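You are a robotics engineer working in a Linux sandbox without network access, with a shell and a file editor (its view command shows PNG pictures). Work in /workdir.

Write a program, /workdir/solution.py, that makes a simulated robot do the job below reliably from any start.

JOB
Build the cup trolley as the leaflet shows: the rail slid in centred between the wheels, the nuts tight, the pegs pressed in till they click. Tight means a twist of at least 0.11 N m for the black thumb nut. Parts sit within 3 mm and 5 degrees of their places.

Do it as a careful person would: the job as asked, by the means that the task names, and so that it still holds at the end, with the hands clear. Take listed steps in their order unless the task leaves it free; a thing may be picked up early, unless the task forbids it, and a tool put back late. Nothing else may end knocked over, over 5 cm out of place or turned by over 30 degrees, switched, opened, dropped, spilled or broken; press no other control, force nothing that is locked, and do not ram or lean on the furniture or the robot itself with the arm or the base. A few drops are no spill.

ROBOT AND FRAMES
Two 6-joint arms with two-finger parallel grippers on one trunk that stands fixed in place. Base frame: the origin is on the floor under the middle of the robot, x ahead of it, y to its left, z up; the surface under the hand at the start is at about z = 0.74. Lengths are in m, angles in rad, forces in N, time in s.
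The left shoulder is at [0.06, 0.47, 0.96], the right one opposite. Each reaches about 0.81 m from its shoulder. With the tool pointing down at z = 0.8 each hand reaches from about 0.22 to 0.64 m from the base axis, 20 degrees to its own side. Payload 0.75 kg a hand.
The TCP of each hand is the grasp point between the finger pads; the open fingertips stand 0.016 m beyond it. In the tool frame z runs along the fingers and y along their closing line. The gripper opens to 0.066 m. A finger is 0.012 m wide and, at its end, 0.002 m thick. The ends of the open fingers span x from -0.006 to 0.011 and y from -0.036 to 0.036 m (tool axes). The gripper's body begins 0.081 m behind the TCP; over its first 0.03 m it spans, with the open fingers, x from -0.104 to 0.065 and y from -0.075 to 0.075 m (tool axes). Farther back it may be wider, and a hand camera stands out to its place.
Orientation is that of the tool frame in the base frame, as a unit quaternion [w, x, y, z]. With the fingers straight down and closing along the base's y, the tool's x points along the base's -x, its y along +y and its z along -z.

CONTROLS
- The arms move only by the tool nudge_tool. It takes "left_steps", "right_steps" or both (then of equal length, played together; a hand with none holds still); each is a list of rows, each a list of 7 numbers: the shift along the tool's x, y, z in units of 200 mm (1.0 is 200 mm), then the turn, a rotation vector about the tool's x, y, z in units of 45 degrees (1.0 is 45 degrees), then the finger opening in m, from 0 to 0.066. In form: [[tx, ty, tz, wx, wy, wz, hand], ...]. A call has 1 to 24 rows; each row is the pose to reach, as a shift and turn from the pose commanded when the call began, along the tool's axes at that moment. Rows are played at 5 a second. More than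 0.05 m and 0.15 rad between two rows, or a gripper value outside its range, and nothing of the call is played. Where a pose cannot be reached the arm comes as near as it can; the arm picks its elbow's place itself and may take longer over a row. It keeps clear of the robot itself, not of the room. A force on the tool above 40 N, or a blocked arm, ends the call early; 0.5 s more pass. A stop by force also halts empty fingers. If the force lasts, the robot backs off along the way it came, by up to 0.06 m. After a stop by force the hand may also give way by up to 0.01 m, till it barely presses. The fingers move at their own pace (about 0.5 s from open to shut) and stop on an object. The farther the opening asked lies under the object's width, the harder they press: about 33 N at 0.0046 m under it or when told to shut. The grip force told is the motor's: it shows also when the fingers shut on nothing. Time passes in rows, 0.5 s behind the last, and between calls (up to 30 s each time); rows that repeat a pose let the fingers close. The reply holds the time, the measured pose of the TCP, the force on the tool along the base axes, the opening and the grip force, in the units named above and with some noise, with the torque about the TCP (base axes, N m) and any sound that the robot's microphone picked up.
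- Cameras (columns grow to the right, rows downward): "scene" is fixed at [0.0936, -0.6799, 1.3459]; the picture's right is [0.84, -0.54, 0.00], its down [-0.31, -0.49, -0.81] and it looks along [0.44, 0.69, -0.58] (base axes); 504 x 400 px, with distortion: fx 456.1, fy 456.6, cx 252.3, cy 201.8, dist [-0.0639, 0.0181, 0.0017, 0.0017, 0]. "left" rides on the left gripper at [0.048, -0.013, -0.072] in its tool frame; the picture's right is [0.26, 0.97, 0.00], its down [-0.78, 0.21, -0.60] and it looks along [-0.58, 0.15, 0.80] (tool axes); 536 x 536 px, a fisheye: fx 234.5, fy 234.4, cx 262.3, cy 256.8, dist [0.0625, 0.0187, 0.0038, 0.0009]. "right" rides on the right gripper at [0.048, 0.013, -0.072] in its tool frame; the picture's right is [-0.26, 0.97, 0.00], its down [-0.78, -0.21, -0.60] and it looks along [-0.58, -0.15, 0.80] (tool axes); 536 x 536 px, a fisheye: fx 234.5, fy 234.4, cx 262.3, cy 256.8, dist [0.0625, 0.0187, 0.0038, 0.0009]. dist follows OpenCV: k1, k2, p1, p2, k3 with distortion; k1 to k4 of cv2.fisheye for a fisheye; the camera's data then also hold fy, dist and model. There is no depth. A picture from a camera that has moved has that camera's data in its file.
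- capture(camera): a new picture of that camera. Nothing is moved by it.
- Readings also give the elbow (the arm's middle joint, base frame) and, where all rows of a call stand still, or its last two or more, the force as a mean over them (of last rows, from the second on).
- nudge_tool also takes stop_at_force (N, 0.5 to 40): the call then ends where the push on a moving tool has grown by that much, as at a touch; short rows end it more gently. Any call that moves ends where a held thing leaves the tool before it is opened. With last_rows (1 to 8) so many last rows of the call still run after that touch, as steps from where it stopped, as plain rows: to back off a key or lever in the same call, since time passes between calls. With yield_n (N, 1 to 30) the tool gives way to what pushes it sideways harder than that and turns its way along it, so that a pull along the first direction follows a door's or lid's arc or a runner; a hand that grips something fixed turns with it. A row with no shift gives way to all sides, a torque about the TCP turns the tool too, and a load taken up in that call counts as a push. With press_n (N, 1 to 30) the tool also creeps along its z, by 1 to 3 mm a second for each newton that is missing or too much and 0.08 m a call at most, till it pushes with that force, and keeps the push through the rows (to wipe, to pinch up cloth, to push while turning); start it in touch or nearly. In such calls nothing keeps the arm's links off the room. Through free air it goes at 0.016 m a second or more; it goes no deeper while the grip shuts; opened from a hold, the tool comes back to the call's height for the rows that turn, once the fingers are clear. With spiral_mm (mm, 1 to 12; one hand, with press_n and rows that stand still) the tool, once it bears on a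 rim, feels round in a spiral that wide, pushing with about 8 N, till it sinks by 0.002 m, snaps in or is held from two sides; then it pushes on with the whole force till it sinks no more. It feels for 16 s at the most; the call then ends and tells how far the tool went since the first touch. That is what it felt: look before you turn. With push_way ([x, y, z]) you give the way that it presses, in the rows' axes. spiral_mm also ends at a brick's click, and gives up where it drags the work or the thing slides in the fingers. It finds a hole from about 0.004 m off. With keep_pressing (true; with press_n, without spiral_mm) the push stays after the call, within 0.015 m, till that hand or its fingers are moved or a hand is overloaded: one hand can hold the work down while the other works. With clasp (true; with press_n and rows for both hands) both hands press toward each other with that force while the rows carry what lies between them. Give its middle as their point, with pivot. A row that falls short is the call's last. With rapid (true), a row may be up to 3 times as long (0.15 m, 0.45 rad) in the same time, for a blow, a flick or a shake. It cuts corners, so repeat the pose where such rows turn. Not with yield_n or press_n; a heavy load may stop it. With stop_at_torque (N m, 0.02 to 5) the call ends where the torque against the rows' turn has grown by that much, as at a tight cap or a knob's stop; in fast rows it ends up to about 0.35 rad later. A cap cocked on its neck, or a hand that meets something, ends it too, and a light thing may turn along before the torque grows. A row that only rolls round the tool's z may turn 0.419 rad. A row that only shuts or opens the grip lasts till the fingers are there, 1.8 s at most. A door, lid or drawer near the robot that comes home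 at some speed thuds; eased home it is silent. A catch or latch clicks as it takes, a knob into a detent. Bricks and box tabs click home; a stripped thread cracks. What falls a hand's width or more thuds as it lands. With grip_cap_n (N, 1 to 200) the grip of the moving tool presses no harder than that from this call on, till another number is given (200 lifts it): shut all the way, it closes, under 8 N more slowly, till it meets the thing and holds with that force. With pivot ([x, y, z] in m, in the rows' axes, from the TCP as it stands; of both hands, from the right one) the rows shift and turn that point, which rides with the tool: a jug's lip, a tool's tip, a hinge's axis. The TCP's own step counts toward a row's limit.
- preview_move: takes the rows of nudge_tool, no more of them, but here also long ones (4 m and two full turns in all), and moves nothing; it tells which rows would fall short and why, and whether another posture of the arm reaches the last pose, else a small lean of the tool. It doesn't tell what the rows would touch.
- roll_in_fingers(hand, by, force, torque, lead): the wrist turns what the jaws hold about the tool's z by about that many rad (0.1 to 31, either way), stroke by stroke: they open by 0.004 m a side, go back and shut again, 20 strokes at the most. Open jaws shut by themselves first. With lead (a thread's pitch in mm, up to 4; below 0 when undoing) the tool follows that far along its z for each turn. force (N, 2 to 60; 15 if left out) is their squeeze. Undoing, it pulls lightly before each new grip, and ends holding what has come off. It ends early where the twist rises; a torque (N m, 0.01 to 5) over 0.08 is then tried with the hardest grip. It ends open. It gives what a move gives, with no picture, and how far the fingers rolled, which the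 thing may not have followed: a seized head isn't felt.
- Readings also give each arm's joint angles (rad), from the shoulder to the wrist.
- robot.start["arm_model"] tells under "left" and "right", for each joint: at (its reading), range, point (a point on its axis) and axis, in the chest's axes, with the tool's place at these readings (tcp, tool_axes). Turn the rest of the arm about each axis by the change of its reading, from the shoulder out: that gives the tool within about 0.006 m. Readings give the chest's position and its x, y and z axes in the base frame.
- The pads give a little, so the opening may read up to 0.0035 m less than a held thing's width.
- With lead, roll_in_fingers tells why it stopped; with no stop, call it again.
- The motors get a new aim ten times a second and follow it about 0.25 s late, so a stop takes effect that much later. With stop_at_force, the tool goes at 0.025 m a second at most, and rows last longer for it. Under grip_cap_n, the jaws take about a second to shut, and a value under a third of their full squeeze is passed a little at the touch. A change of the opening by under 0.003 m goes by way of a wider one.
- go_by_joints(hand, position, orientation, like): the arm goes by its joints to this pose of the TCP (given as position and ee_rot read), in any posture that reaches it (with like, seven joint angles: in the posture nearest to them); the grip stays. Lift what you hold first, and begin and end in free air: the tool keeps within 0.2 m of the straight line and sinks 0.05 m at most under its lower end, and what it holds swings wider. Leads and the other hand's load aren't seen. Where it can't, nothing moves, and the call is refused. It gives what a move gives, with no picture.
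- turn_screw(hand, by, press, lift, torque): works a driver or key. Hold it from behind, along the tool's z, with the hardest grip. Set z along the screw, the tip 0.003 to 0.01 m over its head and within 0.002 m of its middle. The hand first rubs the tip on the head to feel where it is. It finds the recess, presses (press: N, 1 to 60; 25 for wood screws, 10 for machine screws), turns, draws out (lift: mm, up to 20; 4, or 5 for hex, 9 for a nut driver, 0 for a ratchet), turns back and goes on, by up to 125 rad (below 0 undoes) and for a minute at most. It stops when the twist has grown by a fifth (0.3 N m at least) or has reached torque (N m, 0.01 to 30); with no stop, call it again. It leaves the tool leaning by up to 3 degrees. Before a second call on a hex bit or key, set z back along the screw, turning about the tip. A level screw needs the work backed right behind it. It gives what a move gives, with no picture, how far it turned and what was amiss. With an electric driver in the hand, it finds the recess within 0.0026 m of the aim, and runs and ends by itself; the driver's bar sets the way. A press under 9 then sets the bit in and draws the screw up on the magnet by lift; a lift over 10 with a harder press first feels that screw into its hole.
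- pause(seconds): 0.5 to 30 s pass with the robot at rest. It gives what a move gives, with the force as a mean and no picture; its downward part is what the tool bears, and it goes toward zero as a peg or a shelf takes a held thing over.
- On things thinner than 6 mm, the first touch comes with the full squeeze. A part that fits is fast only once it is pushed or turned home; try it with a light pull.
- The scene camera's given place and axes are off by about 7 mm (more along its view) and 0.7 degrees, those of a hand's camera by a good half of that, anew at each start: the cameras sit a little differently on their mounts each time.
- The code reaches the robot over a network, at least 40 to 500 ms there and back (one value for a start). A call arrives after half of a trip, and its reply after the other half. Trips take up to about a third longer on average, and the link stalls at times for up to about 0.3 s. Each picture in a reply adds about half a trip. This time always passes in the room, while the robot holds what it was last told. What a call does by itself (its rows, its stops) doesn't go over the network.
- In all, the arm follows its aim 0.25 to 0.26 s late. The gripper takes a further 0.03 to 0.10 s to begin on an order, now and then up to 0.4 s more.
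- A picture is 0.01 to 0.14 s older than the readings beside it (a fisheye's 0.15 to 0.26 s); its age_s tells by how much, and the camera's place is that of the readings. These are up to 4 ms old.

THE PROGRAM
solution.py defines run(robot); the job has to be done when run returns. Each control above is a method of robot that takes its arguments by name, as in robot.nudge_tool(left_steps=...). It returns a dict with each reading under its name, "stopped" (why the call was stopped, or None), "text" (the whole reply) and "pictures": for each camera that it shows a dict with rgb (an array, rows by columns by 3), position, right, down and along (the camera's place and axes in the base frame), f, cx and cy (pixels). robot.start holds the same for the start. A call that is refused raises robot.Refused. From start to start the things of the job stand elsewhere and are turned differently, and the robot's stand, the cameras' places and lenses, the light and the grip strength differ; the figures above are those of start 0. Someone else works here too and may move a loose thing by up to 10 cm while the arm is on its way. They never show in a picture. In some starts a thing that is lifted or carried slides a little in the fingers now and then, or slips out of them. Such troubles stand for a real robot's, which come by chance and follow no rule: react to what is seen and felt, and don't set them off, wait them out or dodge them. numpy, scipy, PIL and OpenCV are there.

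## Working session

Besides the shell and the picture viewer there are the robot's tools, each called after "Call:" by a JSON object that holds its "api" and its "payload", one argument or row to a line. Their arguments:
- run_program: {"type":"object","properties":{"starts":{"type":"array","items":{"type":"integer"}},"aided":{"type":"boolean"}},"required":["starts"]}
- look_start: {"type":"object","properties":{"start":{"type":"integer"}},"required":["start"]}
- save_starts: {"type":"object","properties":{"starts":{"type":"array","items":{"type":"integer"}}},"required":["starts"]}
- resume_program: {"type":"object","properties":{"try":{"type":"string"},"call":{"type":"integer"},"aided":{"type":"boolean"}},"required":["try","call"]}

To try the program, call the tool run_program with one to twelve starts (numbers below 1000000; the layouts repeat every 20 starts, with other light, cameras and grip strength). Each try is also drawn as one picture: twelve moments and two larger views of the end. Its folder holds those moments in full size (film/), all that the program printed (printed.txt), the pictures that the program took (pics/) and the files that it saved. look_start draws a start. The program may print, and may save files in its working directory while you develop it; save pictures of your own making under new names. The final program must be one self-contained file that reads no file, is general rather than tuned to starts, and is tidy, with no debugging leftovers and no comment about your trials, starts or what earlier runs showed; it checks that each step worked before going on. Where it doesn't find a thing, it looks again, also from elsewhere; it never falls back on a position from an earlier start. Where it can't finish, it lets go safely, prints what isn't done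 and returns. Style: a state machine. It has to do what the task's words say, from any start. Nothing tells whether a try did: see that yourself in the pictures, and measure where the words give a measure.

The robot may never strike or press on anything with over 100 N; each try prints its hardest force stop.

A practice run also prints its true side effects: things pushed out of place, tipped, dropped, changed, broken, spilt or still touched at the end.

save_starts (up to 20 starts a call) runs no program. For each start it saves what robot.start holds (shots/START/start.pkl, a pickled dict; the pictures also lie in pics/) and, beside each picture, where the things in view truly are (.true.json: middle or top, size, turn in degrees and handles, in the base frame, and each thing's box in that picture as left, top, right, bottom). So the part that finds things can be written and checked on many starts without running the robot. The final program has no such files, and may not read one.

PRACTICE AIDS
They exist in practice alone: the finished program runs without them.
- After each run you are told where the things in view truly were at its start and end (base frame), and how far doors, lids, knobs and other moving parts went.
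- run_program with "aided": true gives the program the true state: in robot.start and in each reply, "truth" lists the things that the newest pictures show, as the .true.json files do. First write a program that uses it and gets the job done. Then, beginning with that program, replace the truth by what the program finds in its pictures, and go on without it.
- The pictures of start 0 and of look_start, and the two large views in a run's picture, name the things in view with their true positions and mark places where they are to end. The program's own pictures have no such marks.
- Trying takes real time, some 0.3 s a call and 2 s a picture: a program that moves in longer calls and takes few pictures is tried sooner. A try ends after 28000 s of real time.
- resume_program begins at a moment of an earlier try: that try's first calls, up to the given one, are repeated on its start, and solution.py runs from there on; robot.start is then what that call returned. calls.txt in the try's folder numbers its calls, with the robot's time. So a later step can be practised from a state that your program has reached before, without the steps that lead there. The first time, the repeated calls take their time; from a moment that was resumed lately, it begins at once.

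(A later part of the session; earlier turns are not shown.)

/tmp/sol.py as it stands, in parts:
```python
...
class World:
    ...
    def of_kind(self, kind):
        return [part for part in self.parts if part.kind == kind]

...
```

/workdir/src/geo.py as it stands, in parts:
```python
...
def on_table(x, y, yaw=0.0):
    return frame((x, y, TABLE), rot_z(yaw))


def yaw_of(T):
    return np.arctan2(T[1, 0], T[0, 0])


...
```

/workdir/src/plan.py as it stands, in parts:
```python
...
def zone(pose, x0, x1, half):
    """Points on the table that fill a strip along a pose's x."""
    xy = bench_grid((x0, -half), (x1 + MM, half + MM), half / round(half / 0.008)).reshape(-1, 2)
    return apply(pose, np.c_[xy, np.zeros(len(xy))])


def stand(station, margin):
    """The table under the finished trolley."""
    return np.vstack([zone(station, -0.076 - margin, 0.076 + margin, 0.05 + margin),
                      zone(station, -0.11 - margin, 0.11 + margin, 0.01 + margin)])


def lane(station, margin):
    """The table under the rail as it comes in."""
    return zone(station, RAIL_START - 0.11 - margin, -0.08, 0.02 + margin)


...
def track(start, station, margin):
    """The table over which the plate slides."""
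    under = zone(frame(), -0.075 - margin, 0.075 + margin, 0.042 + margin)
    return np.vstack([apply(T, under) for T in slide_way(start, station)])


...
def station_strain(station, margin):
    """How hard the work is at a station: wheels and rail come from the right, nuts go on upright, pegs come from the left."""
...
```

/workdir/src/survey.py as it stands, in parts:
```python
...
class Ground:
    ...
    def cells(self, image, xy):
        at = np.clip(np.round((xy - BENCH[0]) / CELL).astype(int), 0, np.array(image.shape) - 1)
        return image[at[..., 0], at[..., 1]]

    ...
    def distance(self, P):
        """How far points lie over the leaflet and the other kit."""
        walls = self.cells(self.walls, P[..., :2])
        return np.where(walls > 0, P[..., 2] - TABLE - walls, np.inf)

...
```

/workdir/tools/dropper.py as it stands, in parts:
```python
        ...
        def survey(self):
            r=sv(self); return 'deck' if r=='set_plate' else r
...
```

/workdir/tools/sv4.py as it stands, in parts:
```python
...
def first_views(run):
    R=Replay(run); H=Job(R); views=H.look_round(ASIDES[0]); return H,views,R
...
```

```bash
cd /workdir; cat src/cam.py src/det.py; cat tools/dbg.py tools/dev.py
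```

```text
from kit import *


# ---------------------------------------------------------------- pictures

SIDE = {"left": 1, "right": -1}
OPEN = 0.066

FINGER_EDGES = MM * np.array([
    [[-0.60, -0.07, 15.64], [-25.41, 6.70, -53.14]], [[9.10, 0.09, 15.52], [-0.60, -0.07, 15.64]],
    [[9.12, 2.57, 14.94], [18.41, 22.00, -31.09]], [[2.95, 1.86, -1.55], [-16.00, 6.98, -54.48]],
    [[2.94, 2.08, -3.18], [11.09, 6.18, -44.78]], [[-18.08, 7.64, -59.06], [-18.10, 7.64, -70.94]]])
FINGER_HULLS = [
    MM * np.array([[-0.6, 0, 15.6], [9.1, 0, 15.6], [9.1, 2.6, 15], [-0.6, 2.6, 15], [20, 25, -38.5],
                   [20, 4.7, -38.5], [-25.4, 6.7, -53], [-25.4, 9, -53], [-23, 7.5, -59], [20, 25, -59]]),
    MM * np.array([[x, y, z] for y in (5.5, 25) for x, z in (
        (20, -38.5), (24.5, -41), (27.5, -45.5), (27.5, -52), (20.5, -71), (-18, -71))])]
SLIDE_HULL = MM * np.array([[x, y, z] for x in (-40, 21) for y in (-60, 60) for z in (-71, -85)])


def both_fingers(P, opening):
    return [(P + [0, opening / 2, 0]) * [1, s, 1] for s in (-1, 1)]


def nominal_mount(hand):
    """Where a hand's camera is meant to sit in the tool frame."""
    s = -SIDE[hand]
    axes = [[-0.2566 * s, -0.7766, -0.5755], [0.9665, -0.2062 * s, -0.1526 * s], [0, -0.5954, 0.8034]]
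    return frame([0.0485, 0.0129 * s, -0.0722], Rotation.from_matrix(axes).as_matrix())


class View:
    """A hand camera's picture, with its fisheye lens and its pose."""

    def __init__(self, picture):
        self.rgb = np.asarray(picture["rgb"])[..., :3].astype(np.float32)
        self.focal = np.array([picture["f"], picture.get("fy", picture["f"])])
        self.centre = np.array([picture["cx"], picture["cy"]])
        self.dist = np.array(picture["dist"], float)
        axes = np.array([picture["right"], picture["down"], picture["along"]]).T
        self.pose = frame(picture["position"], Rotation.from_matrix(axes).as_matrix())
        smooth = cv2.GaussianBlur(self.rgb, (0, 0), 0.6)
        self.slope = [cv2.Scharr(smooth, cv2.CV_32F, *d) / 32 for d in ((1, 0), (0, 1))]
        self.clear = np.ones(self.rgb.shape[:2], np.uint8)

    def lens(self, C):
        """Pixels of points given in the camera's frame."""
        k, r = self.dist, np.maximum(np.hypot(C[..., 0], C[..., 1]), 1e-12)
        a = np.arctan2(r, C[..., 2])
        b = np.minimum(a * a, 2.5)
        scale = a * (1 + b * (k[0] + b * (k[1] + b * (k[2] + b * k[3])))) / r
        return C[..., :2] * scale[..., None] * self.focal + self.centre

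    def pixels(self, P):
        return self.lens(apply(inv(self.pose), P))

    def project(self, seen, P, T):
        """Pixels and normals of edge points, whose frame the camera sees at a given pose."""
        px = self.lens(apply(seen, P))
        along = unit(self.lens(apply(seen, P + 1e-4 * T)) - px)
        return px, np.c_[-along[:, 1], along[:, 0]]

    def pull(self, P, normal):
        """How far pixels move along their normals when points move along the base axes."""
        px = self.pixels(P)
        return np.stack([np.sum((self.pixels(P + d) - px) * normal, 1) for d in 1e-5 * np.eye(3)], 1) / 1e-5

    @staticmethod
    def sample(image, px):
        shape, flat = np.shape(px)[:-1], np.asarray(px, np.float32).reshape(-1, 2)
        padded = np.r_[flat, np.zeros((256 - len(flat) % 256, 2), np.float32)]
        out = cv2.remap(image, padded.reshape(-1, 256, 2), None, cv2.INTER_LINEAR)
        return out.reshape((-1,) + image.shape[2:])[:len(flat)].reshape(shape + image.shape[2:])

    def shows(self, px):
        return self.sample(self.clear, px) > 0

    def contrast(self, px, normal):
        """How fast the colour changes across an edge."""
        g = self.sample(self.slope[0], px) * normal[..., :1] + self.sample(self.slope[1], px) * normal[..., 1:]
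        return np.sqrt(np.mean(g * g, -1))

    def edge_offsets(self, px, normal, reach):
        """How far along its normal each point finds an edge, and how strong that is."""
        s = np.arange(-reach - 0.5, reach + 0.51, 0.5)
        c = self.contrast(px[:, None] + s[:, None] * normal[:, None], normal[:, None])
        peak = (c[:, 1:-1] >= c[:, :-2]) & (c[:, 1:-1] >= c[:, 2:])
        k = 1 + np.argmax(peak * c[:, 1:-1] * np.exp(-(s[1:-1] / reach) ** 2), 1)
        a, b, d = (c[np.arange(len(c)), k + i] for i in (-1, 0, 1))
        return s[k] + np.clip(0.25 * (a - d) / np.minimum(a - 2 * b + d, -1e-6), -0.5, 0.5), b * peak.any(1)

    def mask_hand(self, mount, opening):
        """Marks which pixels look past the hand."""
        clear = np.zeros(self.rgb.shape[:2], np.uint8)
        cv2.circle(clear, tuple(int(c) for c in self.centre), 293, 1, -1)
        for hull in [h for piece in FINGER_HULLS for h in both_fingers(piece, opening)] + [SLIDE_HULL]:
            C = apply(inv(mount), hull)
            C[:, 2] = np.maximum(C[:, 2], MM)
            C = unit(C[cv2.convexHull((C[:, :2] / C[:, 2:]).astype(np.float32), returnPoints=False)[:, 0]])
            rim = np.vstack([segment(p, q, 40)[0] for p, q in zip(C, np.roll(C, -1, 0))])
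            cv2.fillPoly(clear, [np.round(self.lens(rim)).astype(np.int32)], 0)
        self.clear = cv2.erode(clear, cv2.getStructuringElement(cv2.MORPH_ELLIPSE, (7, 7)), borderValue=0)

    def unmask(self, p, radius):
        """Marks a ball that stands before the fingers as seen."""
        size = self.focal[0] * radius / norm(p - self.pose[:3, 3])
        cv2.circle(self.clear, tuple(int(round(c)) for c in self.pixels(p)), int(size) + 3, 1, -1)

    def strike_out(self, px):
        """Takes the edges at some pixels out of the picture."""
        keep = np.ones(self.clear.shape, np.float32)
        for p in np.round(px).astype(int).tolist():
            cv2.circle(keep, p, 2, 0, -1)
        self.slope = [slope * keep[..., None] for slope in self.slope]


def fit_mount(views, nominal):
    """The camera's true place on the hand, from the outlines of the open fingers."""
    lines = [segment(p + 0.05 * (q - p), q - 0.15 * (q - p), 6 + int(norm(q - p) / (3 * MM)))
             for edges in both_fingers(FINGER_EDGES, OPEN) for p, q in edges]
    P, T = (np.vstack([line[k] for line in lines]) for k in (0, 1))

    def project(x):
        return views[0].project(inv(nominal @ moved(x)), P, T)

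    side = np.arange(-7.5, 7.6, 0.75)
    shifts = MM * np.stack(np.meshgrid(side, side, np.arange(-18, 18.1, 1.5)), -1).reshape(-1, 3)
    px, normal = views[0].lens(apply(inv(nominal), P) - shifts[:, None]), project(np.zeros(6))[1]
    x = np.r_[shifts[np.argmax(sum(np.sqrt(view.contrast(px, normal)).sum(1) for view in views))], 0, 0, 0]
    prior = np.diag(1 / np.array([2 * MM, 2 * MM, 4.7 * MM] + [0.25 * DEG] * 3) ** 2)
    for reach in (6, 5, 4, 3, 2, 2, 2):
        px, normal = project(x)
        J = np.array([np.sum((project(x + d)[0] - px) * normal, 1) for d in 1e-5 * np.eye(6)]).T / 1e-5
        H, b = prior.copy(), -prior @ x
        for view in views:
            offset, strength = view.edge_offsets(px, normal, reach)
            w = 3 * np.minimum(strength / 8, 1) ** 2 / (1 + (4 * offset / reach) ** 2) / len(views)
            H, b = H + J.T @ (w[:, None] * J), b + J.T @ (w * offset)
        x = x + np.linalg.solve(H, b)
    return nominal @ moved(x)
from cam import *


# ---------------------------------------------------------------- finding parts by colour

BENCH = np.array([(0.16, -0.60), (0.80, 0.52)])
CELL = 2 * MM
LOOKS = {  # outline in mm, height of its widest face in mm, turns to try
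    "nut": ((19.5, 19.5), 13, 0), "spacer": ((17, 17), 9, 0), "wheel": ((36, 36), 9, 0), "pad": ((56, 56), 16, 0),
    "deck": ((150, 102), 9, 24), "plate": ((150, 84), 9, 24), "rail": ((220, 20), 16, 48), "holder": ((100, 38), 13, 24)}


def bench_grid(low=BENCH[0], high=BENCH[1], cell=CELL):
    return np.dstack(np.meshgrid(*[np.arange(a, b, cell) for a, b in zip(low, high)], indexing="ij"))


def at_height(xy, z):
    return np.concatenate([xy, np.full(xy.shape[:-1] + (1,), TABLE + z)], -1)


def colours(view, tint=None):
    """Per pixel: lightness, warmth and yellowness, each measured from the bare table's; and the table's own."""
    L = np.log(cv2.GaussianBlur(view.rgb, (0, 0), 0.7) + 12)
    F = np.dstack([L[..., 1], L[..., 0] - L[..., 2], L[..., 1] - (L[..., 0] + L[..., 2]) / 2])
    px = view.pixels(at_height(bench_grid((0.28, -0.36), (0.62, 0.34), 8 * MM), 0))
    table = view.sample(F, px[view.shows(px)])
    base = np.median(table, 0) if tint is None else tint
    for _ in range(3):
        like = np.all(np.abs(table - base) < (0.8, 0.06, 0.025), 1)
        base = np.median(table[like], 0) if like.sum() > 20 else base
    small, clear = F[2::4, 2::4], view.clear[2::4, 2::4] > 0
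    bare = (clear & np.all(np.abs(small - base) < (0.45, 0.05, 0.02), -1)).astype(np.float32)
    local = (cv2.GaussianBlur(small * bare[..., None], (0, 0), 9) + 0.01 * base) / (
        cv2.GaussianBlur(bare, (0, 0), 9)[..., None] + 0.01)
    return F - cv2.resize(local.astype(np.float32), F.shape[1::-1]), base


def classes(colour):
    """How much colours look like each of the materials on the table."""
    light, warm, yellow = np.moveaxis(colour, -1, 0)
    return dict(
        table=ramp(np.abs(warm + 0.005), 0.085, 0.045) * ramp(light, -1.2, -0.8),
        tape=ramp(yellow, 0.04, 0.1),
        grey=ramp(warm, -0.04, -0.09) * ramp(warm, -0.55, -0.4),
        dark=ramp(light, -0.22, -0.48) * ramp(warm, -0.02, -0.08) * ramp(warm, -0.55, -0.4),
        dim=ramp(light, 0.1, -0.3),
        light=ramp(light, -0.15, 0.1),
        blue=ramp(warm, -0.3, -0.5),
        wood=ramp(warm, 0.1, 0.25) * ramp(yellow, 0.12, 0.07) * ramp(yellow, -0.1, -0.04),
        yellow=ramp(warm, 0.2, 0.35) * ramp(yellow, 0.06, 0.12))


def band(size, yaw, inner, outer, cell):
    """A kernel over what lies between two margins round an outline (mm)."""
    step = cell / MM
    n = int(((max(size) if yaw is None else np.hypot(*size)) / 2 + outer) / step) + 1
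    g = np.dstack(np.meshgrid(*[np.arange(-n, n + 1) * step] * 2, indexing="ij"))
    d = norm(g) - size[0] / 2 if yaw is None else np.max(np.abs(g @ rot_z(yaw)[:2, :2]) - np.array(size) / 2, -1)
    k = ramp(d, inner - step / 2, inner + step / 2) * ramp(d, outer + step / 2, outer - step / 2)
    return (k / k.sum()).astype(np.float32)


class Plan:
    """A view's colours laid out as maps of level planes over the table."""

    def __init__(self, view, low=BENCH[0], high=BENCH[1]):
        self.view, self.xy, self.levels = view, bench_grid(low, high), {}

    def level(self, mm):
        if mm not in self.levels:
            view = self.view
            C = apply(inv(view.pose), at_height(self.xy, mm * MM)).astype(np.float32)
            px = view.lens(C)
            sharp = np.sum(C * C, -1) < 0.8 * (view.pose[2, 3] - TABLE)
            self.levels[mm] = dict(classes(view.sample(view.colours, px)), seen=1.0 * (view.shows(px) & sharp))
        return self.levels[mm]

    def tests(self, kind):
        """What a kind of part shows within and round its outline: (map, inner margin, outer margin)."""
        low, top = self.level(0), self.level(LOOKS[kind][1])
        bare = np.max([np.maximum(m["table"], m["tape"]) for m in (low, top)], 0)
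        if kind == "nut":
            return [(top["dark"], -6, -2), (bare, 2.5, 7)]
        if kind == "spacer":
            return [(top["grey"] * (1 - 0.8 * top["dark"]), -3, -1), (bare, 3, 7)]
        if kind == "wheel":
            return [(top["grey"], -12, -4), (top["light"], -6, -2), (bare, 3, 7)]
        if kind == "pad":
            return [(top["wood"], -99, -2), (1 - top["wood"] * low["wood"], 2, 8), (bare, 3, 8)]
        if kind == "deck":
            return [(top["blue"], -99, -2), (top["blue"], -10, -2), (1 - top["blue"] * low["blue"], 2, 8)]
        if kind == "plate":
            body = np.maximum(top["grey"] * (0.6 + 0.4 * top["dim"]), top["dark"])
            return [(body, -99, -2), (body, -8, -2), (bare, 3, 9)]
        if kind == "rail":
            return [(top["grey"] * (1 - 0.6 * top["dark"]), -99, -2), (bare, 2, 9)]
        return [(np.maximum(top["wood"], 0.9 * top["yellow"]), -99, -2), (bare, 3, 9)]

    def find(self, kind, least):
        """Places where a kind of part shows, as (score, pose), the best first."""
        size, height, turns = LOOKS[kind]
        skip = 2 if turns else 1

        def thinned(image):
            return cv2.blur(image.astype(np.float32), (2 * skip - 1,) * 2)[::skip, ::skip]

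        seen = self.level(height)["seen"]
        tests = [(thinned(values * seen), inner, outer) for values, inner, outer in self.tests(kind)]
        seen, xy = thinned(seen), self.xy[::skip, ::skip]
        yaws = np.arange(turns) * np.pi / turns if turns else [None]
        scores = np.ones((len(yaws),) + seen.shape, np.float32)
        for score, yaw in zip(scores, yaws):
            for values, inner, outer in tests:
                k = band(size, yaw, inner, outer, CELL * skip)
                mean, part = (cv2.filter2D(m, -1, k, borderType=cv2.BORDER_CONSTANT) for m in (values, seen))
                score *= mean / np.maximum(part, 0.7)
                if score.max() < 0.8 * least:
                    break
        score, found = scores.max(0), []
        while score.max() > least and len(found) < 12:
            at = np.unravel_index(score.argmax(), score.shape)
            away = norm(xy - xy[at])
            w = np.maximum(score - 0.85 * score[at], 0) * (away < 6 * MM * skip)
            x, y = np.tensordot(w, xy, 2) / w.sum()
            found.append((float(score[at]), on_table(x, y, yaws[scores[:, at[0], at[1]].argmax()] or 0.0)))
            score[away < 0.9 * max(size) * MM] = 0
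        return found
import sys; sys.path.insert(0,'/workdir/tools')
from dev import *
from du import crop, grid, NAME
from job import *
import copy
np.set_printoptions(linewidth=200,suppress=True,precision=1)
def overlay(H,view,name,extra=(),c=(262,215),half=150,sc=3):
    held=[a.held for a in H.arms.values() if a.held and a.hand==view.hand]
    O=H.world.outlines(view,held); pts=[np.vstack([o.project()[0] for o in O]) if O else [],np.vstack([Outline(view,p).project()[0] for p in held+list(extra)]) if held or extra else []]
    cv2.imwrite(f'o_{name}.png',crop(view,c,half,sc,pts,gamma=0.75))
def tr(robot,kinds=None,near=None,r=0.13):
    out=[]
    for t in robot.truth or []:
        k=NAME.get(t['name'],t['name'])
        if (kinds is None or k in kinds) and (near is None or norm(np.array(t['centre'][:2])-near[:2])<r): out.append(f"{k}{np.round((np.array(t['centre'])-[0,0,TABLE])*1e3).astype(int).tolist()}y{t['yaw']:.0f}t{t['tilt']}".replace(' ',''))
    return ' '.join(out)
def save(H,tag=''):
    r=H.body.robot; H.body.robot=None; rep=H.body.reply; H.body.reply=None
    pickle.dump(H,open(f'state{r.n+r.base}.pkl','wb')); H.body.robot=r; H.body.reply=rep; print('==',r.n+r.base,tag,'t',round(r.last['clock']))
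def load(robot,run,n):
    H=pickle.load(open(f'/workdir/runs/{run}/state{n}.pkl','rb')); H.body.robot=robot
    if robot: robot.base=n
    H.troubles=[]; H.history=[]; H.steps=0; H.loose_nut=getattr(H,'loose_nut',None); H.body.clicked=False; H.misses=getattr(H,"misses",[]); H.unclicked=0
    for p in H.world.parts+[a.held for a in H.arms.values() if a.held]:
        J=getattr(p,'joined',[]); p.joined=[]; p.shape=SHAPES[p.kind]
        for j in J: p.join(*j)
    return H
_look=Hands.look
def look(self,arm,*loose,**kw):
    r=self.body.robot; g0=arm.grasp; p0=[p.pose for p in loose]; snap=self.body.snap; got=[]
    self.body.snap=lambda a:(got.append(snap(a)),got[-1])[1]
    try: v=_look(self,arm,*loose,**kw)
    finally:
        del self.body.snap; v=got[-1]; n=r.n+r.base
        with open('looks.pkl','ab') as f: pickle.dump(dict(n=r.n,hand=v.hand,tool=v.tool,mount=arm.calibration.mount,opening=v.opening,parts=[(p.kind,p.pose,list(p.joined)) for p in self.world.parts],held=(arm.held.kind,arm.held.pose) if arm.held else None),f)
        sup=getattr(v,'support',{}); s=f' L{n} {arm.hand[0]}'
        for p,q in zip(loose,p0): d=gap(q,p.pose); s+=f' {p.kind} {sup.get(p,0):.2f} {np.r_[d[:2]/MM,d[5]/DEG]}'
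        if arm.held: d=gap(g0,arm.grasp); s+=f' held {getattr(v,"held",0):.2f} {np.r_[d[:3]/MM,d[3:]/DEG]} w{arm.width*1e3:.1f}'
        print(s+(' T '+tr(r,['rail','deck','plate']) if arm.held and arm.held.kind in ('rail','deck') else '')); overlay(self,v,f'{n}')
    return v
Hands.look=look
_th=Hands.take_hold
def take_hold(self,part,move):
    if move.hand: T=part.pose@move.grasp; print(f' take {part.kind} {part.xy*1e3} {move.hand} cost {move.cost:.1f} tilt {np.arccos(min(1,-T[2,2]))/DEG:.0f} head {wrapped(yaw_of(T)+np.pi-bearing(move.hand,part.xy))/DEG:.0f}')
    return _th(self,part,move)
Hands.take_hold=take_hold
def play(H,until='done',steps=99,limit=4):
    r=H.body.robot
    out=sys.stdout; sys.stdout=open('log.txt','a',buffering=1); t0=time.process_time(); w0=time.time()
    try:
        for _ in range(steps):
            if H.state==until or len(H.history)>limit: break
            H.step(); save(H,H.state)
            if H.plate and r.truth: print('  T',tr(r,None,H.plate.xy,0.075))
    except Exception: traceback.print_exc(file=sys.stdout); print(traceback.format_exc()[-300:],file=out)
    sys.stdout=out; print(H.state,H.history,'cpu',round(time.process_time()-t0),'wall',round(time.time()-w0))

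RES={}
def start(robot,table):
    """resumed runs find their saved state by the clock"""
    t=robot.start['clock']
    if t<1: return Job(robot)
    best=None
    for run,n in table:
        for l in open(f'/workdir/runs/{run}/calls.txt'):
            if l.split()[0]==str(n) and (best is None or abs(float(l.split()[1])-t)<best[0]): best=(abs(float(l.split()[1])-t),run,n)
    print('resume',best); return load(robot,*best[1:])
import sys; sys.path.insert(0,'/workdir/src')
import pickle, numpy as np, time, os, traceback
class Tap:
    """logs every call and reply"""
    def __init__(s,robot):
        s._r=robot; s.base=0; s.start=robot.start; s.Refused=robot.Refused; s.n=0; s.f=open('calls.pkl','wb'); s.truth={}
        pickle.dump(('start',{},dict(robot.start)),s.f); s.see(robot.start); s.last=robot.start
    def see(s,r):
        if r.get('truth'): s.truth=r['truth']
    def __getattr__(s,name):
        if name.startswith('_'): raise AttributeError(name)
        def call(**kw):
            s.n+=1
            try: r=getattr(s._r,name)(**kw)
            except s.Refused as e:
                print('REFUSED',name,e); pickle.dump((name,kw,str(e)),s.f); raise
            pickle.dump((name,kw,dict(r)),s.f); s.f.flush(); s.see(r)
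            if 'clock' in r: s.last=r
            if r.get('stopped'): print('STOPPED',s.n,r['stopped'])
            return r
        return call
def calls(run):
    out=[]
    with open(f'/workdir/runs/{run}/calls.pkl','rb') as f:
        while True:
            try: out.append(pickle.load(f))
            except EOFError: return out
class Replay:
    """plays a log back to the program, whatever it asks"""
    class Refused(Exception): pass
    class End(BaseException): pass
    def __init__(s,run,n=0): s.log=calls(run); s.start=s.last=s.log[0][2]; s.n=n; s.truth=s.start.get('truth')
    def __getattr__(s,name):
        if name.startswith('_'): raise AttributeError(name)
        def call(**kw):
            s.n+=1
            if s.n>=len(s.log) or s.log[s.n][0]!=name: raise s.End(f'call {s.n} {name}')
            r=s.log[s.n][2]
            if isinstance(r,str): raise s.Refused(r)
            if 'clock' in r: s.last=r
            if r.get('truth'): s.truth=r['truth']
            return r
        return call
```

```bash
cd /workdir; for s in 54 62 57 59; do echo "#### $s"; grep -E "DROP|hunt|truth|^[a-z_]+: |^missing" runs/030_start$s/log.txt | cut -c1-170 | head -50; done
```

```text
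#### 54
DROP spacer [55.2 26.5 68.3]
spacers: dropped
   truth [[12.0, -97.0, 4.0, 0], [57.0, 26.0, 16.0, 0]]
   hunt spacer 0.37 [ 112.6 -106.1    0. ] [  0.   0. -60.]
missing ['spacer', 'wheel']
missing ['spacer']
missing ['spacer']
survey: can't find the spacer
missing ['spacer', 'wheel']
missing ['spacer']
missing ['spacer']
survey: can't find the spacer
missing ['spacer']
missing ['spacer']
missing ['spacer']
survey: can't find the spacer
missing ['spacer', 'wheel']
#### 62
DROP spacer [54.6 32.3 81.4]
spacers: dropped
   truth []
   hunt spacer 0.28 [85.4 96.5 -4. ] [  6.    5.7 -89.7]
missing ['spacer']
DROP spacer [ 26.1 -32.9  81.2]
spacers: dropped
   truth [[28.0, -36.0, 16.0, 0], [57.0, 23.0, 16.0, 0]]
   hunt spacer 0.75 [ 27.3 -33.4  12.4] [  0.3  -0.4 -77.6]
DROP spacer [-63.7  27.1  81.4]
spacers: dropped
   truth [[56.0, -29.0, 16.0, 0], [56.0, 23.0, 16.0, 0], [-129.0, 71.0, 4.0, 0]]
   hunt spacer 0.92 [-128.8   75.6   -0.4] [  6.3   1.1 -59.7]
spacers: the spacer isn't where it was
missing ['spacer']
spacers: the spacer isn't where it was
missing ['spacer']
spacers: no way to bring the spacer
missing ['spacer']
missing ['spacer']
spacers: no way to bring the spacer
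missing ['spacer']
spacers: no way to bring the spacer
#### 57
clear: the spacer isn't where it was
clear: the peg holder is in the way
DROP deck [ 15.1 -81.1  65.6]
deck: dropped
   truth [[15.0, -84.0, 25.0, 5]]
   hunt deck 0.62 [ 15.1 -85.1  12.9] [ 0.1  5.  -1.7]
DROP nut [72.4  4.5 89. ]
nuts: dropped
   truth [[73.0, 5.0, 57.0, 0], [129.0, -135.0, 7.0, 0], [40.0, -99.0, 7.0, 0]]
   hunt nut 0.86 [73.5  4.3 50.7] [ -0.4   0.8 -12.9]
DROP nut [ 95.9 -58.   89. ]
nuts: dropped
   truth [[96.0, -59.0, 21.0, 0], [56.0, 26.0, 62.0, 0], [130.0, -136.0, 7.0, 0], [42.0, -100.0, 7.0, 0]]
   hunt nut 0.62 [ -15.4 -108.8    5.4] [ -6.9   5.4 -17.1]
nuts: the fingers missed the nut
   truth [[95.0, -59.0, 21.0, 0], [56.0, 27.0, 62.0, 0], [128.0, -136.0, 7.0, 0], [40.0, -100.0, 7.0, 0]]
   hunt nut 0.60 [ -28.  -107.5    8.2] [  2.4 -13.9 -17.4]
nuts: the fingers missed the nut
   truth [[95.0, -58.0, 21.0, 0], [55.0, 27.0, 62.0, 0], [128.0, -135.0, 7.0, 0], [40.0, -99.0, 7.0, 0]]
   hunt nut 0.60 [  10.9 -123.2    5.2] [  4.1   7.3 -17.9]
nuts: the fingers missed the nut
   truth [[96.0, -60.0, 21.0, 0], [56.0, 25.0, 62.0, 0], [128.0, -138.0, 7.0, 0], [41.0, -101.0, 7.0, 0]]
   hunt nut 0.53 [ -23.1 -119.7   21.3] [ -5.1  -1.9 -18. ]
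nuts: the fingers missed the nut
   truth [[95.0, -59.0, 21.0, 0], [56.0, 26.0, 62.0, 0], [128.0, -136.0, 7.0, 0], [40.0, -100.0, 7.0, 0]]
   hunt nut 0.57 [  10.5 -125.9    5.1] [  1.    6.1 -17.6]
nuts: the nut isn't where it was
#### 59
DROP deck [-22.8 -53.1  95.6]
deck: dropped
   truth [[-42.0, -61.0, 38.0, 39]]
   hunt deck 0.22 [-43.  -69.1  38.1] [17.8  1.1  3.8]
missing ['deck']
missing ['deck']
missing ['deck']
survey: can't find the deck
missing ['deck']
missing ['deck']
missing ['deck']
survey: can't find the deck
missing ['deck']
missing ['deck']
missing ['deck']
survey: can't find the deck
missing ['deck']
missing ['deck']
missing ['deck']
survey: can't find the deck
missing ['deck']
missing ['deck']
missing ['deck']
survey: can't find the deck
```

```bash
cd /workdir; head -30 runs/030_start53/log.txt; cat tools/sv4.py; grep -l "STOPPED" runs/*/log.txt | while read f; do echo $f $(grep -h STOPPED $f | cut -c1-100 | sort | uniq | head -3); done
```

```text
   peg 0.92
   peg 0.80
   peg 0.68
survey: there is no room to build the trolley
== 20 recover t 31
  T plate[483,-122,28]y-91t0
== 20 survey t 31
  T plate[483,-122,28]y-91t0
   peg 0.91
   peg 0.85
   peg 0.73
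survey: there is no room to build the trolley
== 38 recover t 87
  T plate[483,-122,28]y-91t0
== 38 survey t 87
  T plate[483,-122,28]y-91t0
   peg 0.96
   peg 0.89
   peg 0.69
survey: there is no room to build the trolley
== 56 recover t 142
  T plate[483,-122,28]y-91t0
== 56 survey t 142
  T plate[483,-122,28]y-91t0
   peg 0.96
   peg 0.84
   peg 0.67
survey: there is no room to build the trolley
== 74 recover t 196
  T plate[483,-122,28]y-91t0
import sys; sys.path.insert(0,'/workdir/tools')
from dbg import *
import hands, job
def first_views(run):
    R=Replay(run); H=Job(R); views=H.look_round(ASIDES[0]); return H,views,R
if __name__=='__main__':
    H,views,R=first_views(sys.argv[1]); kind=sys.argv[2]
    for v in views: print(v.hand,[(round(m.score,2),(m.pose()[:2,3]*1e3).round()) for m in v.marks if m.kind==kind])
    survey(H.world,views,COUNT,[],[]); print([(p.kind,(p.xy*1e3).round().tolist(),round(getattr(p,'worth',0),2)) for p in H.world.parts])
    p=np.array([float(sys.argv[3]),float(sys.argv[4]),0.755])
    grid([crop(v,v.pixels(p),60,2.5,[],gamma=0.8) for v in views[4:]],4,'/workdir/v/a.png')
runs/024_start21/log.txt STOPPED 121 stopped in row 8 (right hand): the arm was blocked; the commanded pose is now the measur STOPPED 122 stopped in row 6 (right hand): the force on the tool passed its limit at 40 N (the readi STOPPED 86 stopped in row 5 (right hand): the force on the tool passed its limit at 40 N (the readin
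runs/024_start22/log.txt nut 0.85 [-0.1 -0.1 1.4] [-1.6 0.3 -2.7] STOPPED 735 stopped in row 5 (left hand): the held thi
runs/024_start23/log.txt STOPPED 119 stopped in row 5 (right hand): the force on the tool passed its limit at 40 N (the readi STOPPED 152 stopped in row 4 (right hand): the force on the tool passed its limit at 40 N (the readi STOPPED 51 stopped in row 9 (right hand): the arm was blocked; the commanded pose is now the measure
runs/024_start24/log.txt STOPPED 212 stopped in row 3 (right hand): the force on the tool passed its limit at 52 N (the readi STOPPED 283 stopped in row 6 (right hand): the force on the tool passed its limit at 44 N (the readi STOPPED 284 stopped in row 3 (right hand): the force on the tool passed its limit at 41 N (the readi
runs/024_start25/log.txt STOPPED 392 stopped in row 13 (left hand): the held thing left the tool; the commanded pose is now t
runs/027_start36/log.txt STOPPED 554 stopped in row 5 (left hand): the force on the tool passed its limit at 40 N (the readin
runs/027_start37/log.txt STOPPED 266 stopped in row 3 (left hand): the arm was blocked; the commanded pose is now the measure
```

View /workdir/runs/030_start54/h_78.png

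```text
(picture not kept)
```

```bash
cd /workdir; cat src/plan.py src/kit.py
```

```text
from motion import *


# ---------------------------------------------------------------- where the hand may stand

REACH = 0.592
TILTS = np.array([0, 10, 18, 25, 31, 37, 43, 48]) * DEG
HEADINGS = np.arange(24) * 15 * DEG
GRIPS = {  # in mm: width, room on each side, height of the pinch, its depth in the fingers, lowest place of the tips
    "plate": (57.9, 4, 47, 7, 40), "axle": (9.7, 9, 25, 10, 14),
    "spacer": (16.6, 7, 5, 3.5, 1.5), "wheel": (36, 6, 8, 5, 1.5),
    "rail": (20, 7, 11, 8, 2), "deck": (39.4, 8, 18, 6, 11.5), "nut": (20, 7, 8.5, 5.5, 2),
    "pad": (55.6, 5.2, 10, 7, 2.5), "peg": (12, 4, 32, 8, 20)}


def opening_for(kind):
    return min(OPEN, (GRIPS[kind][0] + 2 * GRIPS[kind][1]) * MM)


def grasp_pose(kind, p, heading, tilt):
    """The tool's pose for pinching a part above the point p of its base."""
    _, _, height, depth, lowest = GRIPS[kind]
    height = max(height, lowest + 6 * np.sin(tilt) + depth * np.cos(tilt))
    across = 0 if kind == "nut" and tilt == 0 else 3.5
    return pointing(p + height * MM * UP, heading, tilt) @ frame(-MM * np.array([across, 0, 16 - depth]))


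def hand_points(opening):
    """Points on the underside of the hand, in the tool's frame."""
    cuts = np.array([(16, -5, 11, 0, 3), (0, -7, 13, 0, 10), (-20, -14, 17, 2, 19), (-40, -21, 25, 4, 25), (-60, -26, 28, 6, 25)])
    cuts = np.r_[cuts, (cuts[1:] + cuts[:-1]) / 2]
    finger = MM * np.array([(x, y, z) for z, x0, x1, y0, y1 in cuts for x in (x0, (x0 + x1) / 2, x1) for y in (y0, y1)])
    body = [(x, y, -81) for x in np.linspace(-104, 65, 15) for y in np.linspace(-75, 75, 13)]
    body += [(x, y, z) for x in (-104, 70) for y in np.linspace(-75, 75, 5) for z in (-115, -160)]
    body += [(x, y, -66) for x in (40, 52, 64) for y in (-24, -8, 8, 24)]
    return np.vstack(both_fingers(finger, opening) + [MM * np.array(body)])


def underside(part):
    """Points on the underside of a part, in its own frame."""
    P = np.c_[bench_grid((-0.12, -0.056), (0.121, 0.057), 8 * MM).reshape(-1, 2), np.zeros(31 * 15)]
    return P[part.shape.distance(P) < 4 * MM]


def clearances(P, things):
    """For each of several sets of points, how near it comes to each thing."""
    low, high = P.reshape(-1, 3).min(0)[:2], P.reshape(-1, 3).max(0)[:2]
    near = [thing for thing in things if not isinstance(thing, Part)
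            or norm(thing.xy - np.clip(thing.xy, low, high)) < thing.radius + 0.02]
    return np.array([thing.distance(P).min(-1) for thing in near])


def strain(hand, T):
    """How awkward a pose is for an arm; infinite if it is out of reach."""
    q, stretch = inverse(hand, T), norm(wrist(hand, T))
    if not 0.2 < stretch < REACH or q[1] > 67 * DEG or not 10 * DEG < q[4] < 105 * DEG or abs(q[5]) > 140 * DEG:
        return np.inf
    return 2 * ramp(stretch, 0.56, REACH) ** 2 + 3 * ramp(q[1], 64.5 * DEG, 67 * DEG) ** 2 + 0.25 * q[5] ** 2 + 0.5 * q[3] ** 2


def stance_cost(hand, poses, points, things):
    """The cost of each of some poses of the tool, by reach, tilt and the room round the hand."""
    costs = np.array([max(strain(hand, T), strain(hand, raised(T, 0.07)))
                      + 2.5 * (np.arccos(np.clip(-T[2, 2], -1, 1)) / (30 * DEG)) ** 2 for T in poses])
    able = np.flatnonzero(np.isfinite(costs))
    if len(able):
        P = np.array([apply(poses[k], points) for k in able])
        room = clearances(P, things)
        costs[able] += np.sum(4 * ramp(room, 12 * MM, 0) ** 2 + 30 * ramp(room, 1 * MM, -4 * MM), 0)
        costs[able[(room[-1] < -2 * MM) | (P[..., 2].min(1) < TABLE - MM)]] = np.inf
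    return costs


def stance_costs(hand, kind, base, things, tilts=TILTS, headings=HEADINGS):
    """The cost of pinching a part that has a pose, for each tilt and heading of the tool in the part's frame."""
    poses = [base @ grasp_pose(kind, np.zeros(3), heading, tilt) for tilt in tilts for heading in headings]
    return stance_cost(hand, poses, hand_points(opening_for(kind)), things).reshape(len(tilts), len(headings))


Move = namedtuple("Move", "cost hand grip grasp goal", defaults=[None] * 4)


def holds(part):
    """The grips, spots and headings for pinching a part; the plate across the two studs at one end, or by one axle."""
    if part.kind == "plate":
        return [("plate", spot * (1, 0, 0), HEADINGS[::12]) for spot in STUDS[::2]] + [
            ("axle", spot, HEADINGS) for spot in STUDS if not part.has("wheel")]
    if part.kind == "rail":
        return [("rail", np.array([-RAIL_GRIP, 0, 0]), HEADINGS[:1])]
    return [(part.kind, np.zeros(3), HEADINGS)]


def best_move(part, goal, things, tilts=TILTS):
    """The easiest way for one hand to pick a part up and take it to a pose; the ground is the last of the things."""
    best, others = Move(np.inf), [thing for thing in things if thing is not part]
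    for hand in SIDE:
        for grip, spot, headings in holds(part):
            start = stance_costs(hand, grip, part.pose @ frame(spot), others, tilts, headings) + 25 * (grip == "axle")
            for end in [goal, goal @ frame(R=rot_z(np.pi))][:1 + (part.kind == "deck")]:
                if start.min() >= best.cost:
                    break
                finish = stance_costs(hand, grip, end @ frame(spot), others, tilts, headings)
                costs = start + (finish.min(1, keepdims=True) if part.kind in ROUND else finish)
                i, j = np.unravel_index(costs.argmin(), costs.shape)
                if part.kind in ROUND:
                    end = end @ frame(R=rot_z(headings[finish[i].argmin()] - headings[j]))
                if costs[i, j] < best.cost:
                    best = Move(costs[i, j], hand, grip, grasp_pose(grip, spot, headings[j], tilts[i]), end)
    return best


def free_places(part, things, ground, reserved):
    """Poses on the table where a part would have room, away from reserved points."""
    xy = bench_grid((0.26, -0.36), (0.6, 0.33), 0.02).reshape(-1, 2)
    yaw = yaw_of(part.pose)
    P = at_height(xy, 0)[:, None] + underside(part)[::1 if part.kind in ROUND else 3] @ rot_z(yaw).T
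    room = np.min([thing.distance(P).min(1) for thing in things if thing is not part], 0)
    room = np.minimum(room, ground.cells(ground.inside, P[..., :2]).min(1) - 0.01)
    if len(reserved):
        room = np.minimum(room, cKDTree(reserved[:, :2]).query(P[..., :2])[0].min(1) + 0.01)
    return [(on_table(*p, yaw), 4 * ramp(d, 0.04, 0.02)) for p, d in zip(xy, room) if d > 0.02]


def best_stop(part, goal, things, ground, reserved, tilts=TILTS):
    """A move to a free place from which the part is easy to take on to its goal, and the cost of both moves."""
    others, offers = [thing for thing in things if thing is not part], []
    giver = min(SIDE, key=lambda hand: min(stance_costs(hand, grip, part.pose @ frame(spot), others, TILTS, headings).min()
                                           for grip, spot, headings in holds(part)))
    takers = [hand for hand in SIDE if np.isfinite(stance_costs(hand, part.kind, goal, [ground], tilts).min())]
    for place, cost in free_places(part, things, ground, reserved):
        far = {hand: norm(place[:2, 3] - shoulder(hand)[:2]) for hand in SIDE}
        reach = 8 * ramp(min((far[hand] for hand in takers), default=1), 0.52, 0.62) + 12 * ramp(far[giver], 0.58, 0.72) ** 2
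        offers.append((cost + reach + 6 * norm(place[:2, 3] - part.xy), cost, place))
    best, tried = (np.inf, Move(np.inf)), []
    for _, cost, place in sorted(offers, key=lambda offer: offer[0]):
        if len(tried) < (5 if best[0] < 20 else 25) and all(norm(place[:2, 3] - xy) > 0.035 for xy in tried):
            tried.append(place[:2, 3])
            first = best_move(part, place, things)
            if first.cost + cost < best[0]:
                cost += first.cost + best_move(Part(part.kind, place), goal, others, tilts).cost
                best = (cost, first) if cost < best[0] else best
    return best


def way_over(A, B, hand, points, things, margin, step):
    """Poses from A to B: straight up, across as low as is safe, and straight down."""
    start, end = inverse(hand, A), inverse(hand, B)
    n = 2 + int(max(norm(B[:3, 3] - A[:3, 3]) / step, np.abs(end - start).max() / (3.5 * step)))
    across = [frame(p, forward(hand, q)[:3, :3]) for p, q in zip(np.linspace(A[:3, 3], B[:3, 3], n), np.linspace(start, end, n))]
    for height in np.arange(min(A[2, 3], B[2, 3]), TABLE + 0.3, 0.01):
        level = [raised(T, max(0, height - T[2, 3])) for T in across]
        P = np.array([apply(T, points) for T in level])
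        P = np.vstack([P, (P[1:] + P[:-1]) / 2])
        if min(clearances(P, things).min(), P[..., 2].min() - TABLE) > margin:
            break
    return line(A, level[0], step) + level[1:] + line(level[-1], B, step)


# ---------------------------------------------------------------- where the trolley is built

CHEST = 0.185
RAIL_GRIP, RAIL_START = 42 * MM, -0.197


def zone(pose, x0, x1, half):
    """Points on the table that fill a strip along a pose's x."""
    xy = bench_grid((x0, -half), (x1 + MM, half + MM), half / round(half / 0.008)).reshape(-1, 2)
    return apply(pose, np.c_[xy, np.zeros(len(xy))])


def stand(station, margin):
    """The table under the finished trolley."""
    return np.vstack([zone(station, -0.076 - margin, 0.076 + margin, 0.05 + margin),
                      zone(station, -0.11 - margin, 0.11 + margin, 0.01 + margin)])


def lane(station, margin):
    """The table under the rail as it comes in."""
    return zone(station, RAIL_START - 0.11 - margin, -0.08, 0.02 + margin)


def slide_way(start, station):
    """The plate's poses as it slides to the station, turning as little as may be."""
    turn = wrapped(yaw_of(station) - yaw_of(start), np.pi)
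    return line(start, on_table(*station[:2, 3], yaw_of(start) + turn), 0.012, 0.1)


def track(start, station, margin):
    """The table over which the plate slides."""
    under = zone(frame(), -0.075 - margin, 0.075 + margin, 0.042 + margin)
    return np.vstack([apply(T, under) for T in slide_way(start, station)])


def in_the_way(plate, station, parts, margin):
    """The parts that lie on the plate's way or where the trolley is to stand, or would be left where the rail comes in."""
    taken, feed = np.vstack([stand(station, margin), track(plate.pose, station, 0.7 * margin)]), lane(station, margin)

    def lies_on(part, P):
        P = P[norm(P[:, :2] - part.xy) < part.radius]
        return len(P) and part.distance(P).min() < 0

    return [part for part in parts if part.kind not in ("plate", "peg")
            and (lies_on(part, taken) or part.kind not in ("spacer", "wheel", "rail") and lies_on(part, feed))]


def lean_costs(hand, P, margin, most):
    """What it costs to tilt the tool so far that it reaches points."""
    far = norm(P[:, :2] - shoulder(hand)[:2]) + margin
    lean = np.arcsin(ramp(far, 0.582, 0.782))
    return np.where(lean <= most, 0.6 * ramp(far, 0.555, 0.582) + 2 * (lean / (30 * DEG)) ** 2, np.inf)


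def station_strain(station, margin):
    """How hard the work is at a station: wheels and rail come from the right, nuts go on upright, pegs come from the left."""
    studs, around = apply(station, STUDS), apply(station, np.r_[PEG_HOLES, -PEG_HOLES])
    wheels = np.minimum(lean_costs("right", studs, margin, 34 * DEG), 3.5 + lean_costs("left", studs, margin, 30 * DEG))
    nuts = np.minimum(lean_costs("left", studs, margin, 0), 4 + lean_costs("right", studs, margin, 0))
    cost = 2 * wheels.sum() + nuts.sum() + lean_costs("left", around, margin, 25 * DEG).sum()
    if not np.isfinite(cost) or lane(station, margin)[:, 0].min() < CHEST + 2 * margin:
        return np.inf
    return cost + min(feed_strain(station, tilt, margin) for tilt in TILTS[:4])


def feed_strain(station, tilt, margin):
    """How hard it is for the right arm to bring the rail in with a tilt of the tool."""
    return 4 * (tilt / (30 * DEG)) ** 2 + max(
        strain("right", grasp_pose("rail", apply(station, (x, 0, 0.019)), yaw_of(station), tilt))
        for x in (RAIL_START - RAIL_GRIP, -0.08 + 2.5 * margin))


def choose_station(plate, world, ground):
    """The place for the plate that makes the work easiest."""
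    bother = {"holder": np.inf, "deck": 25, "rail": 25, "pad": 3, "nut": 3, "spacer": 3, "wheel": 3}
    places = [on_table(x, y, yaw) for x in np.arange(0.30, 0.49, 0.01) for y in np.arange(-0.1, 0.19, 0.01)
              for yaw in np.arange(40, 151, 10) * DEG]
    best = (np.inf, None)
    for cost, place in sorted(((station_strain(place, 8 * MM), place) for place in places), key=lambda offer: offer[0]):
        inside = ground.cells(ground.inside, zone(place, -0.076, 0.076, 0.05)[:, :2]).min()
        cost += 6 * ramp(inside, 0.05, 0.015) ** 2
        if cost < best[0] and inside > 0.012:
            cost += sum(bother[part.kind] for part in in_the_way(plate, place, world.parts, 14 * MM))
            cost += sum(3 * ramp(peg.distance(stand(place, 0)).min(), 0.05, 0.015) for peg in world.of_kind("peg"))
            best = min(best, (cost, place), key=lambda offer: offer[0])
    if best[1] is None:
        raise Trouble("there is no room to build the trolley")
    return best[1]
from geo import *


# ---------------------------------------------------------------- the kit, in mm

STUDS = MM * np.array([(56, 26, 0), (56, -26, 0), (-56, 26, 0), (-56, -26, 0)])
PEG_HOLES = MM * np.array([(0, 41, 0), (35.5, -20.5, 0), (-35.5, -20.5, 0)])
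PEG_ROW = MM * np.array([-32, 0, 32])
AXLE = Round([(4.94, 11.2), (4.94, 36.3), (4.24, 37)])
THREAD = Round([(2.93, 37), (2.93, 54.9), (2.08, 55.75)])
SHAPES = {
    "plate": Shape(Slab(150.05, 84.04, 8.56, 4.25, 11.2), *[(solid, frame(p)) for p in STUDS for solid in (AXLE, THREAD)]),
    "spacer": Shape(Round([(8.45, 0), (8.45, 8.3)], [(5.3, 8.3), (8.45, 8.3)])),
    "wheel": Shape(Round([(13.3, 1.35), (18, 6.3), (18, 9.7), (13.3, 14.65)]),
                   Round([(10.8, 14.65), (10.8, 15.75)], [(5.43, 15.75)])),
    "rail": Shape(Slab(219.9, 18.95, 0, 0, 20.15)),
    "deck": Shape(Slab(150.5, 102, 9.4, 2, 10.8), Round([(19.8, 10.8), (19.8, 22.7), (18.8, 23.7)]),
                  *[(Round([], [(3.5, 10.8)]), frame(p)) for p in STUDS],
                  *[(Round([], [(3.3, 10.8)]), frame(p)) for p in PEG_HOLES]),
    "nut": Shape(Round([(8.87, 2.3), (9.87, 3.3), (9.87, 12.4), (8.87, 13.4)], [(3.2, 13.4)])),
    "pad": Shape(Round([(27.8, 0), (27.8, 16.65)])),
    "holder": Shape(Slab(98.6, 38.9, 4.2, 0, 14.4)),
    "peg": Shape(Round([(5.78, 14.2), (5.78, 60.2), (4.2, 62.2)], [(4.2, 62.2)])),
    "spacer top": Shape(Round([], [(5.3, 8.3), (8.45, 8.3)]))}
COUNT = {"plate": 1, "spacer": 4, "wheel": 4, "rail": 1, "deck": 1, "nut": 4, "pad": 1, "holder": 1, "peg": 3}
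SEAT = {"spacer": 12, "wheel": 21, "rail": 19, "deck": 38, "nut": 50, "pad": 50, "peg": 36}
ROUND = ("spacer", "wheel", "nut", "pad", "peg")
```

View /workdir/runs/030_start53/film.png

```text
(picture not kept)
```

```bash
cd /workdir; export PYTHONPATH=$PYTHONPATH:/workdir/tools; cat > tools/st1.py <<'E'
import sys; sys.path.insert(0,'/workdir/tools')
from sv4 import *
H,views,R=first_views(sys.argv[1]); G=survey(H.world,views,COUNT,[],[]); W=H.world
pickle.dump((W,G),open('/workdir/v/w.pkl','wb'))
print([(p.kind,(p.xy*1e3).round().tolist(),round(yaw_of(p.pose)/DEG)) for p in W.parts], G.tape)
plate=W.of_kind('plate')[0]; holder=W.of_kind('holder')[0]
res=[]
for x in np.arange(0.28, 0.53, 0.01):
  for y in np.arange(-0.14, 0.22, 0.01):
    for yaw in np.arange(20, 171, 10)*DEG:
        T=on_table(x,y,yaw); c=station_strain(T,8*MM)
        if np.isfinite(c):
            ins=G.cells(G.inside, zone(T, -0.076, 0.076, 0.05)[:, :2]).min()
            res.append((c,x,y,yaw/DEG,ins*1e3,holder.distance(stand(T,0)).min()*1e3,holder.distance(lane(T,0)).min()*1e3,holder.distance(track(plate.pose,T,0)).min()*1e3))
res=np.array(res); print(len(res))
np.set_printoptions(precision=2)
ok=res[(res[:,5]>5)&(res[:,6]>5)]
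print(ok[np.argsort(ok[:,0])][:30])
E
python3 tools/st1.py 030_start53
```

```text
   peg 0.92
   peg 0.80
   peg 0.68
[('nut', [440.0, 57.0], -5), ('nut', [376.0, -122.0], 4), ('nut', [544.0, -7.0], 1), ('spacer', [413.0, -315.0], 3), ('spacer', [407.0, -239.0], 20), ('spacer', [280.0, -191.0], 15), ('wheel', [596.0, -186.0], -6), ('wheel', [506.0, -322.0], -5), ('wheel', [529.0, -263.0], -7), ('plate', [481.0, -123.0], 89), ('holder', [364.0, -25.0], 117), ('wheel', [483.0, -406.0], -22), ('deck', [566.0, 158.0], 14), ('spacer', [343.0, -452.0], 5), ('rail', [353.0, -301.0], 92), ('nut', [357.0, 114.0], -6), ('pad', [334.0, 242.0], -24), ('peg', [364.0, -25.0], 117), ('peg', [349.0, 4.0], 117), ('peg', [378.0, -54.0], 117)] (np.float64(0.21600000000000003), np.float64(2.7755575615628914e-16))
2380
[[  9.83   0.28   0.1  100.     0.    12.86   7.97 -14.4 ]
 [  9.84   0.28  -0.03 110.     0.     5.43  48.31 -14.4 ]
 [ 10.05   0.28   0.1   90.     0.     9.67  24.33 -14.4 ]
 [ 10.18   0.28  -0.04 110.     0.     8.7   54.55 -14.4 ]
 [ 10.31   0.28  -0.04 120.     0.     7.82  39.07 -14.4 ]
 [ 10.75   0.28  -0.05 110.     0.    12.14  61.79 -14.4 ]
 [ 10.88   0.28  -0.05 120.     0.    12.79  46.66 -14.4 ]
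 [ 10.94   0.29   0.1   90.     0.     5.17  14.44 -14.4 ]
 [ 11.03   0.28  -0.06 100.     0.     6.66  83.87 -14.4 ]
 [ 11.32   0.28  -0.06 110.     0.    15.65  69.71 -14.4 ]
 [ 11.36   0.28  -0.06 130.     0.     6.87  39.92 -14.4 ]
 [ 11.38   0.28  -0.06 120.     0.    17.78  55.02 -14.4 ]
 [ 11.46   0.29  -0.06 110.     0.     6.72  64.5  -14.4 ]
 [ 11.6    0.29  -0.06 120.     0.     9.31  50.72 -14.4 ]
 [ 11.68   0.28  -0.07 100.     0.     7.9   91.77 -14.4 ]
 [ 11.71   0.28  -0.07 110.     0.    19.17  78.11 -14.4 ]
 [ 11.9    0.28  -0.07 120.     0.    22.78  63.86 -14.4 ]
 [ 12.01   0.28   0.11 100.     0.    16.69   6.27 -14.4 ]
 [ 12.07   0.29  -0.07 110.     0.     9.76  73.5  -14.4 ]
 [ 12.12   0.28  -0.07 130.     0.    13.28  49.12 -14.4 ]
 [ 12.21   0.29  -0.07 120.     0.    14.28  60.2  -14.4 ]
 [ 12.29   0.28   0.11  90.     0.    18.6   24.33 -14.4 ]
 [ 12.42   0.29  -0.07 130.     0.     5.88  46.55 -14.4 ]
 [ 12.49   0.28  -0.08 100.     0.    10.86 100.05 -14.4 ]
 [ 12.59   0.28  -0.08 110.     0.    22.69  86.85 -14.4 ]
 [ 12.6    0.3   -0.07 120.     0.     5.69  58.04 -14.4 ]
 [ 12.75   0.28  -0.08 120.     0.    27.78  73.   -14.4 ]
 [ 13.     0.28  -0.08 130.     0.    19.66  58.59 -14.4 ]
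 [ 13.     0.29  -0.08 110.     0.    13.01  82.73 -14.4 ]
 [ 13.15   0.29  -0.08 120.     0.    19.26  69.81 -14.4 ]]
```

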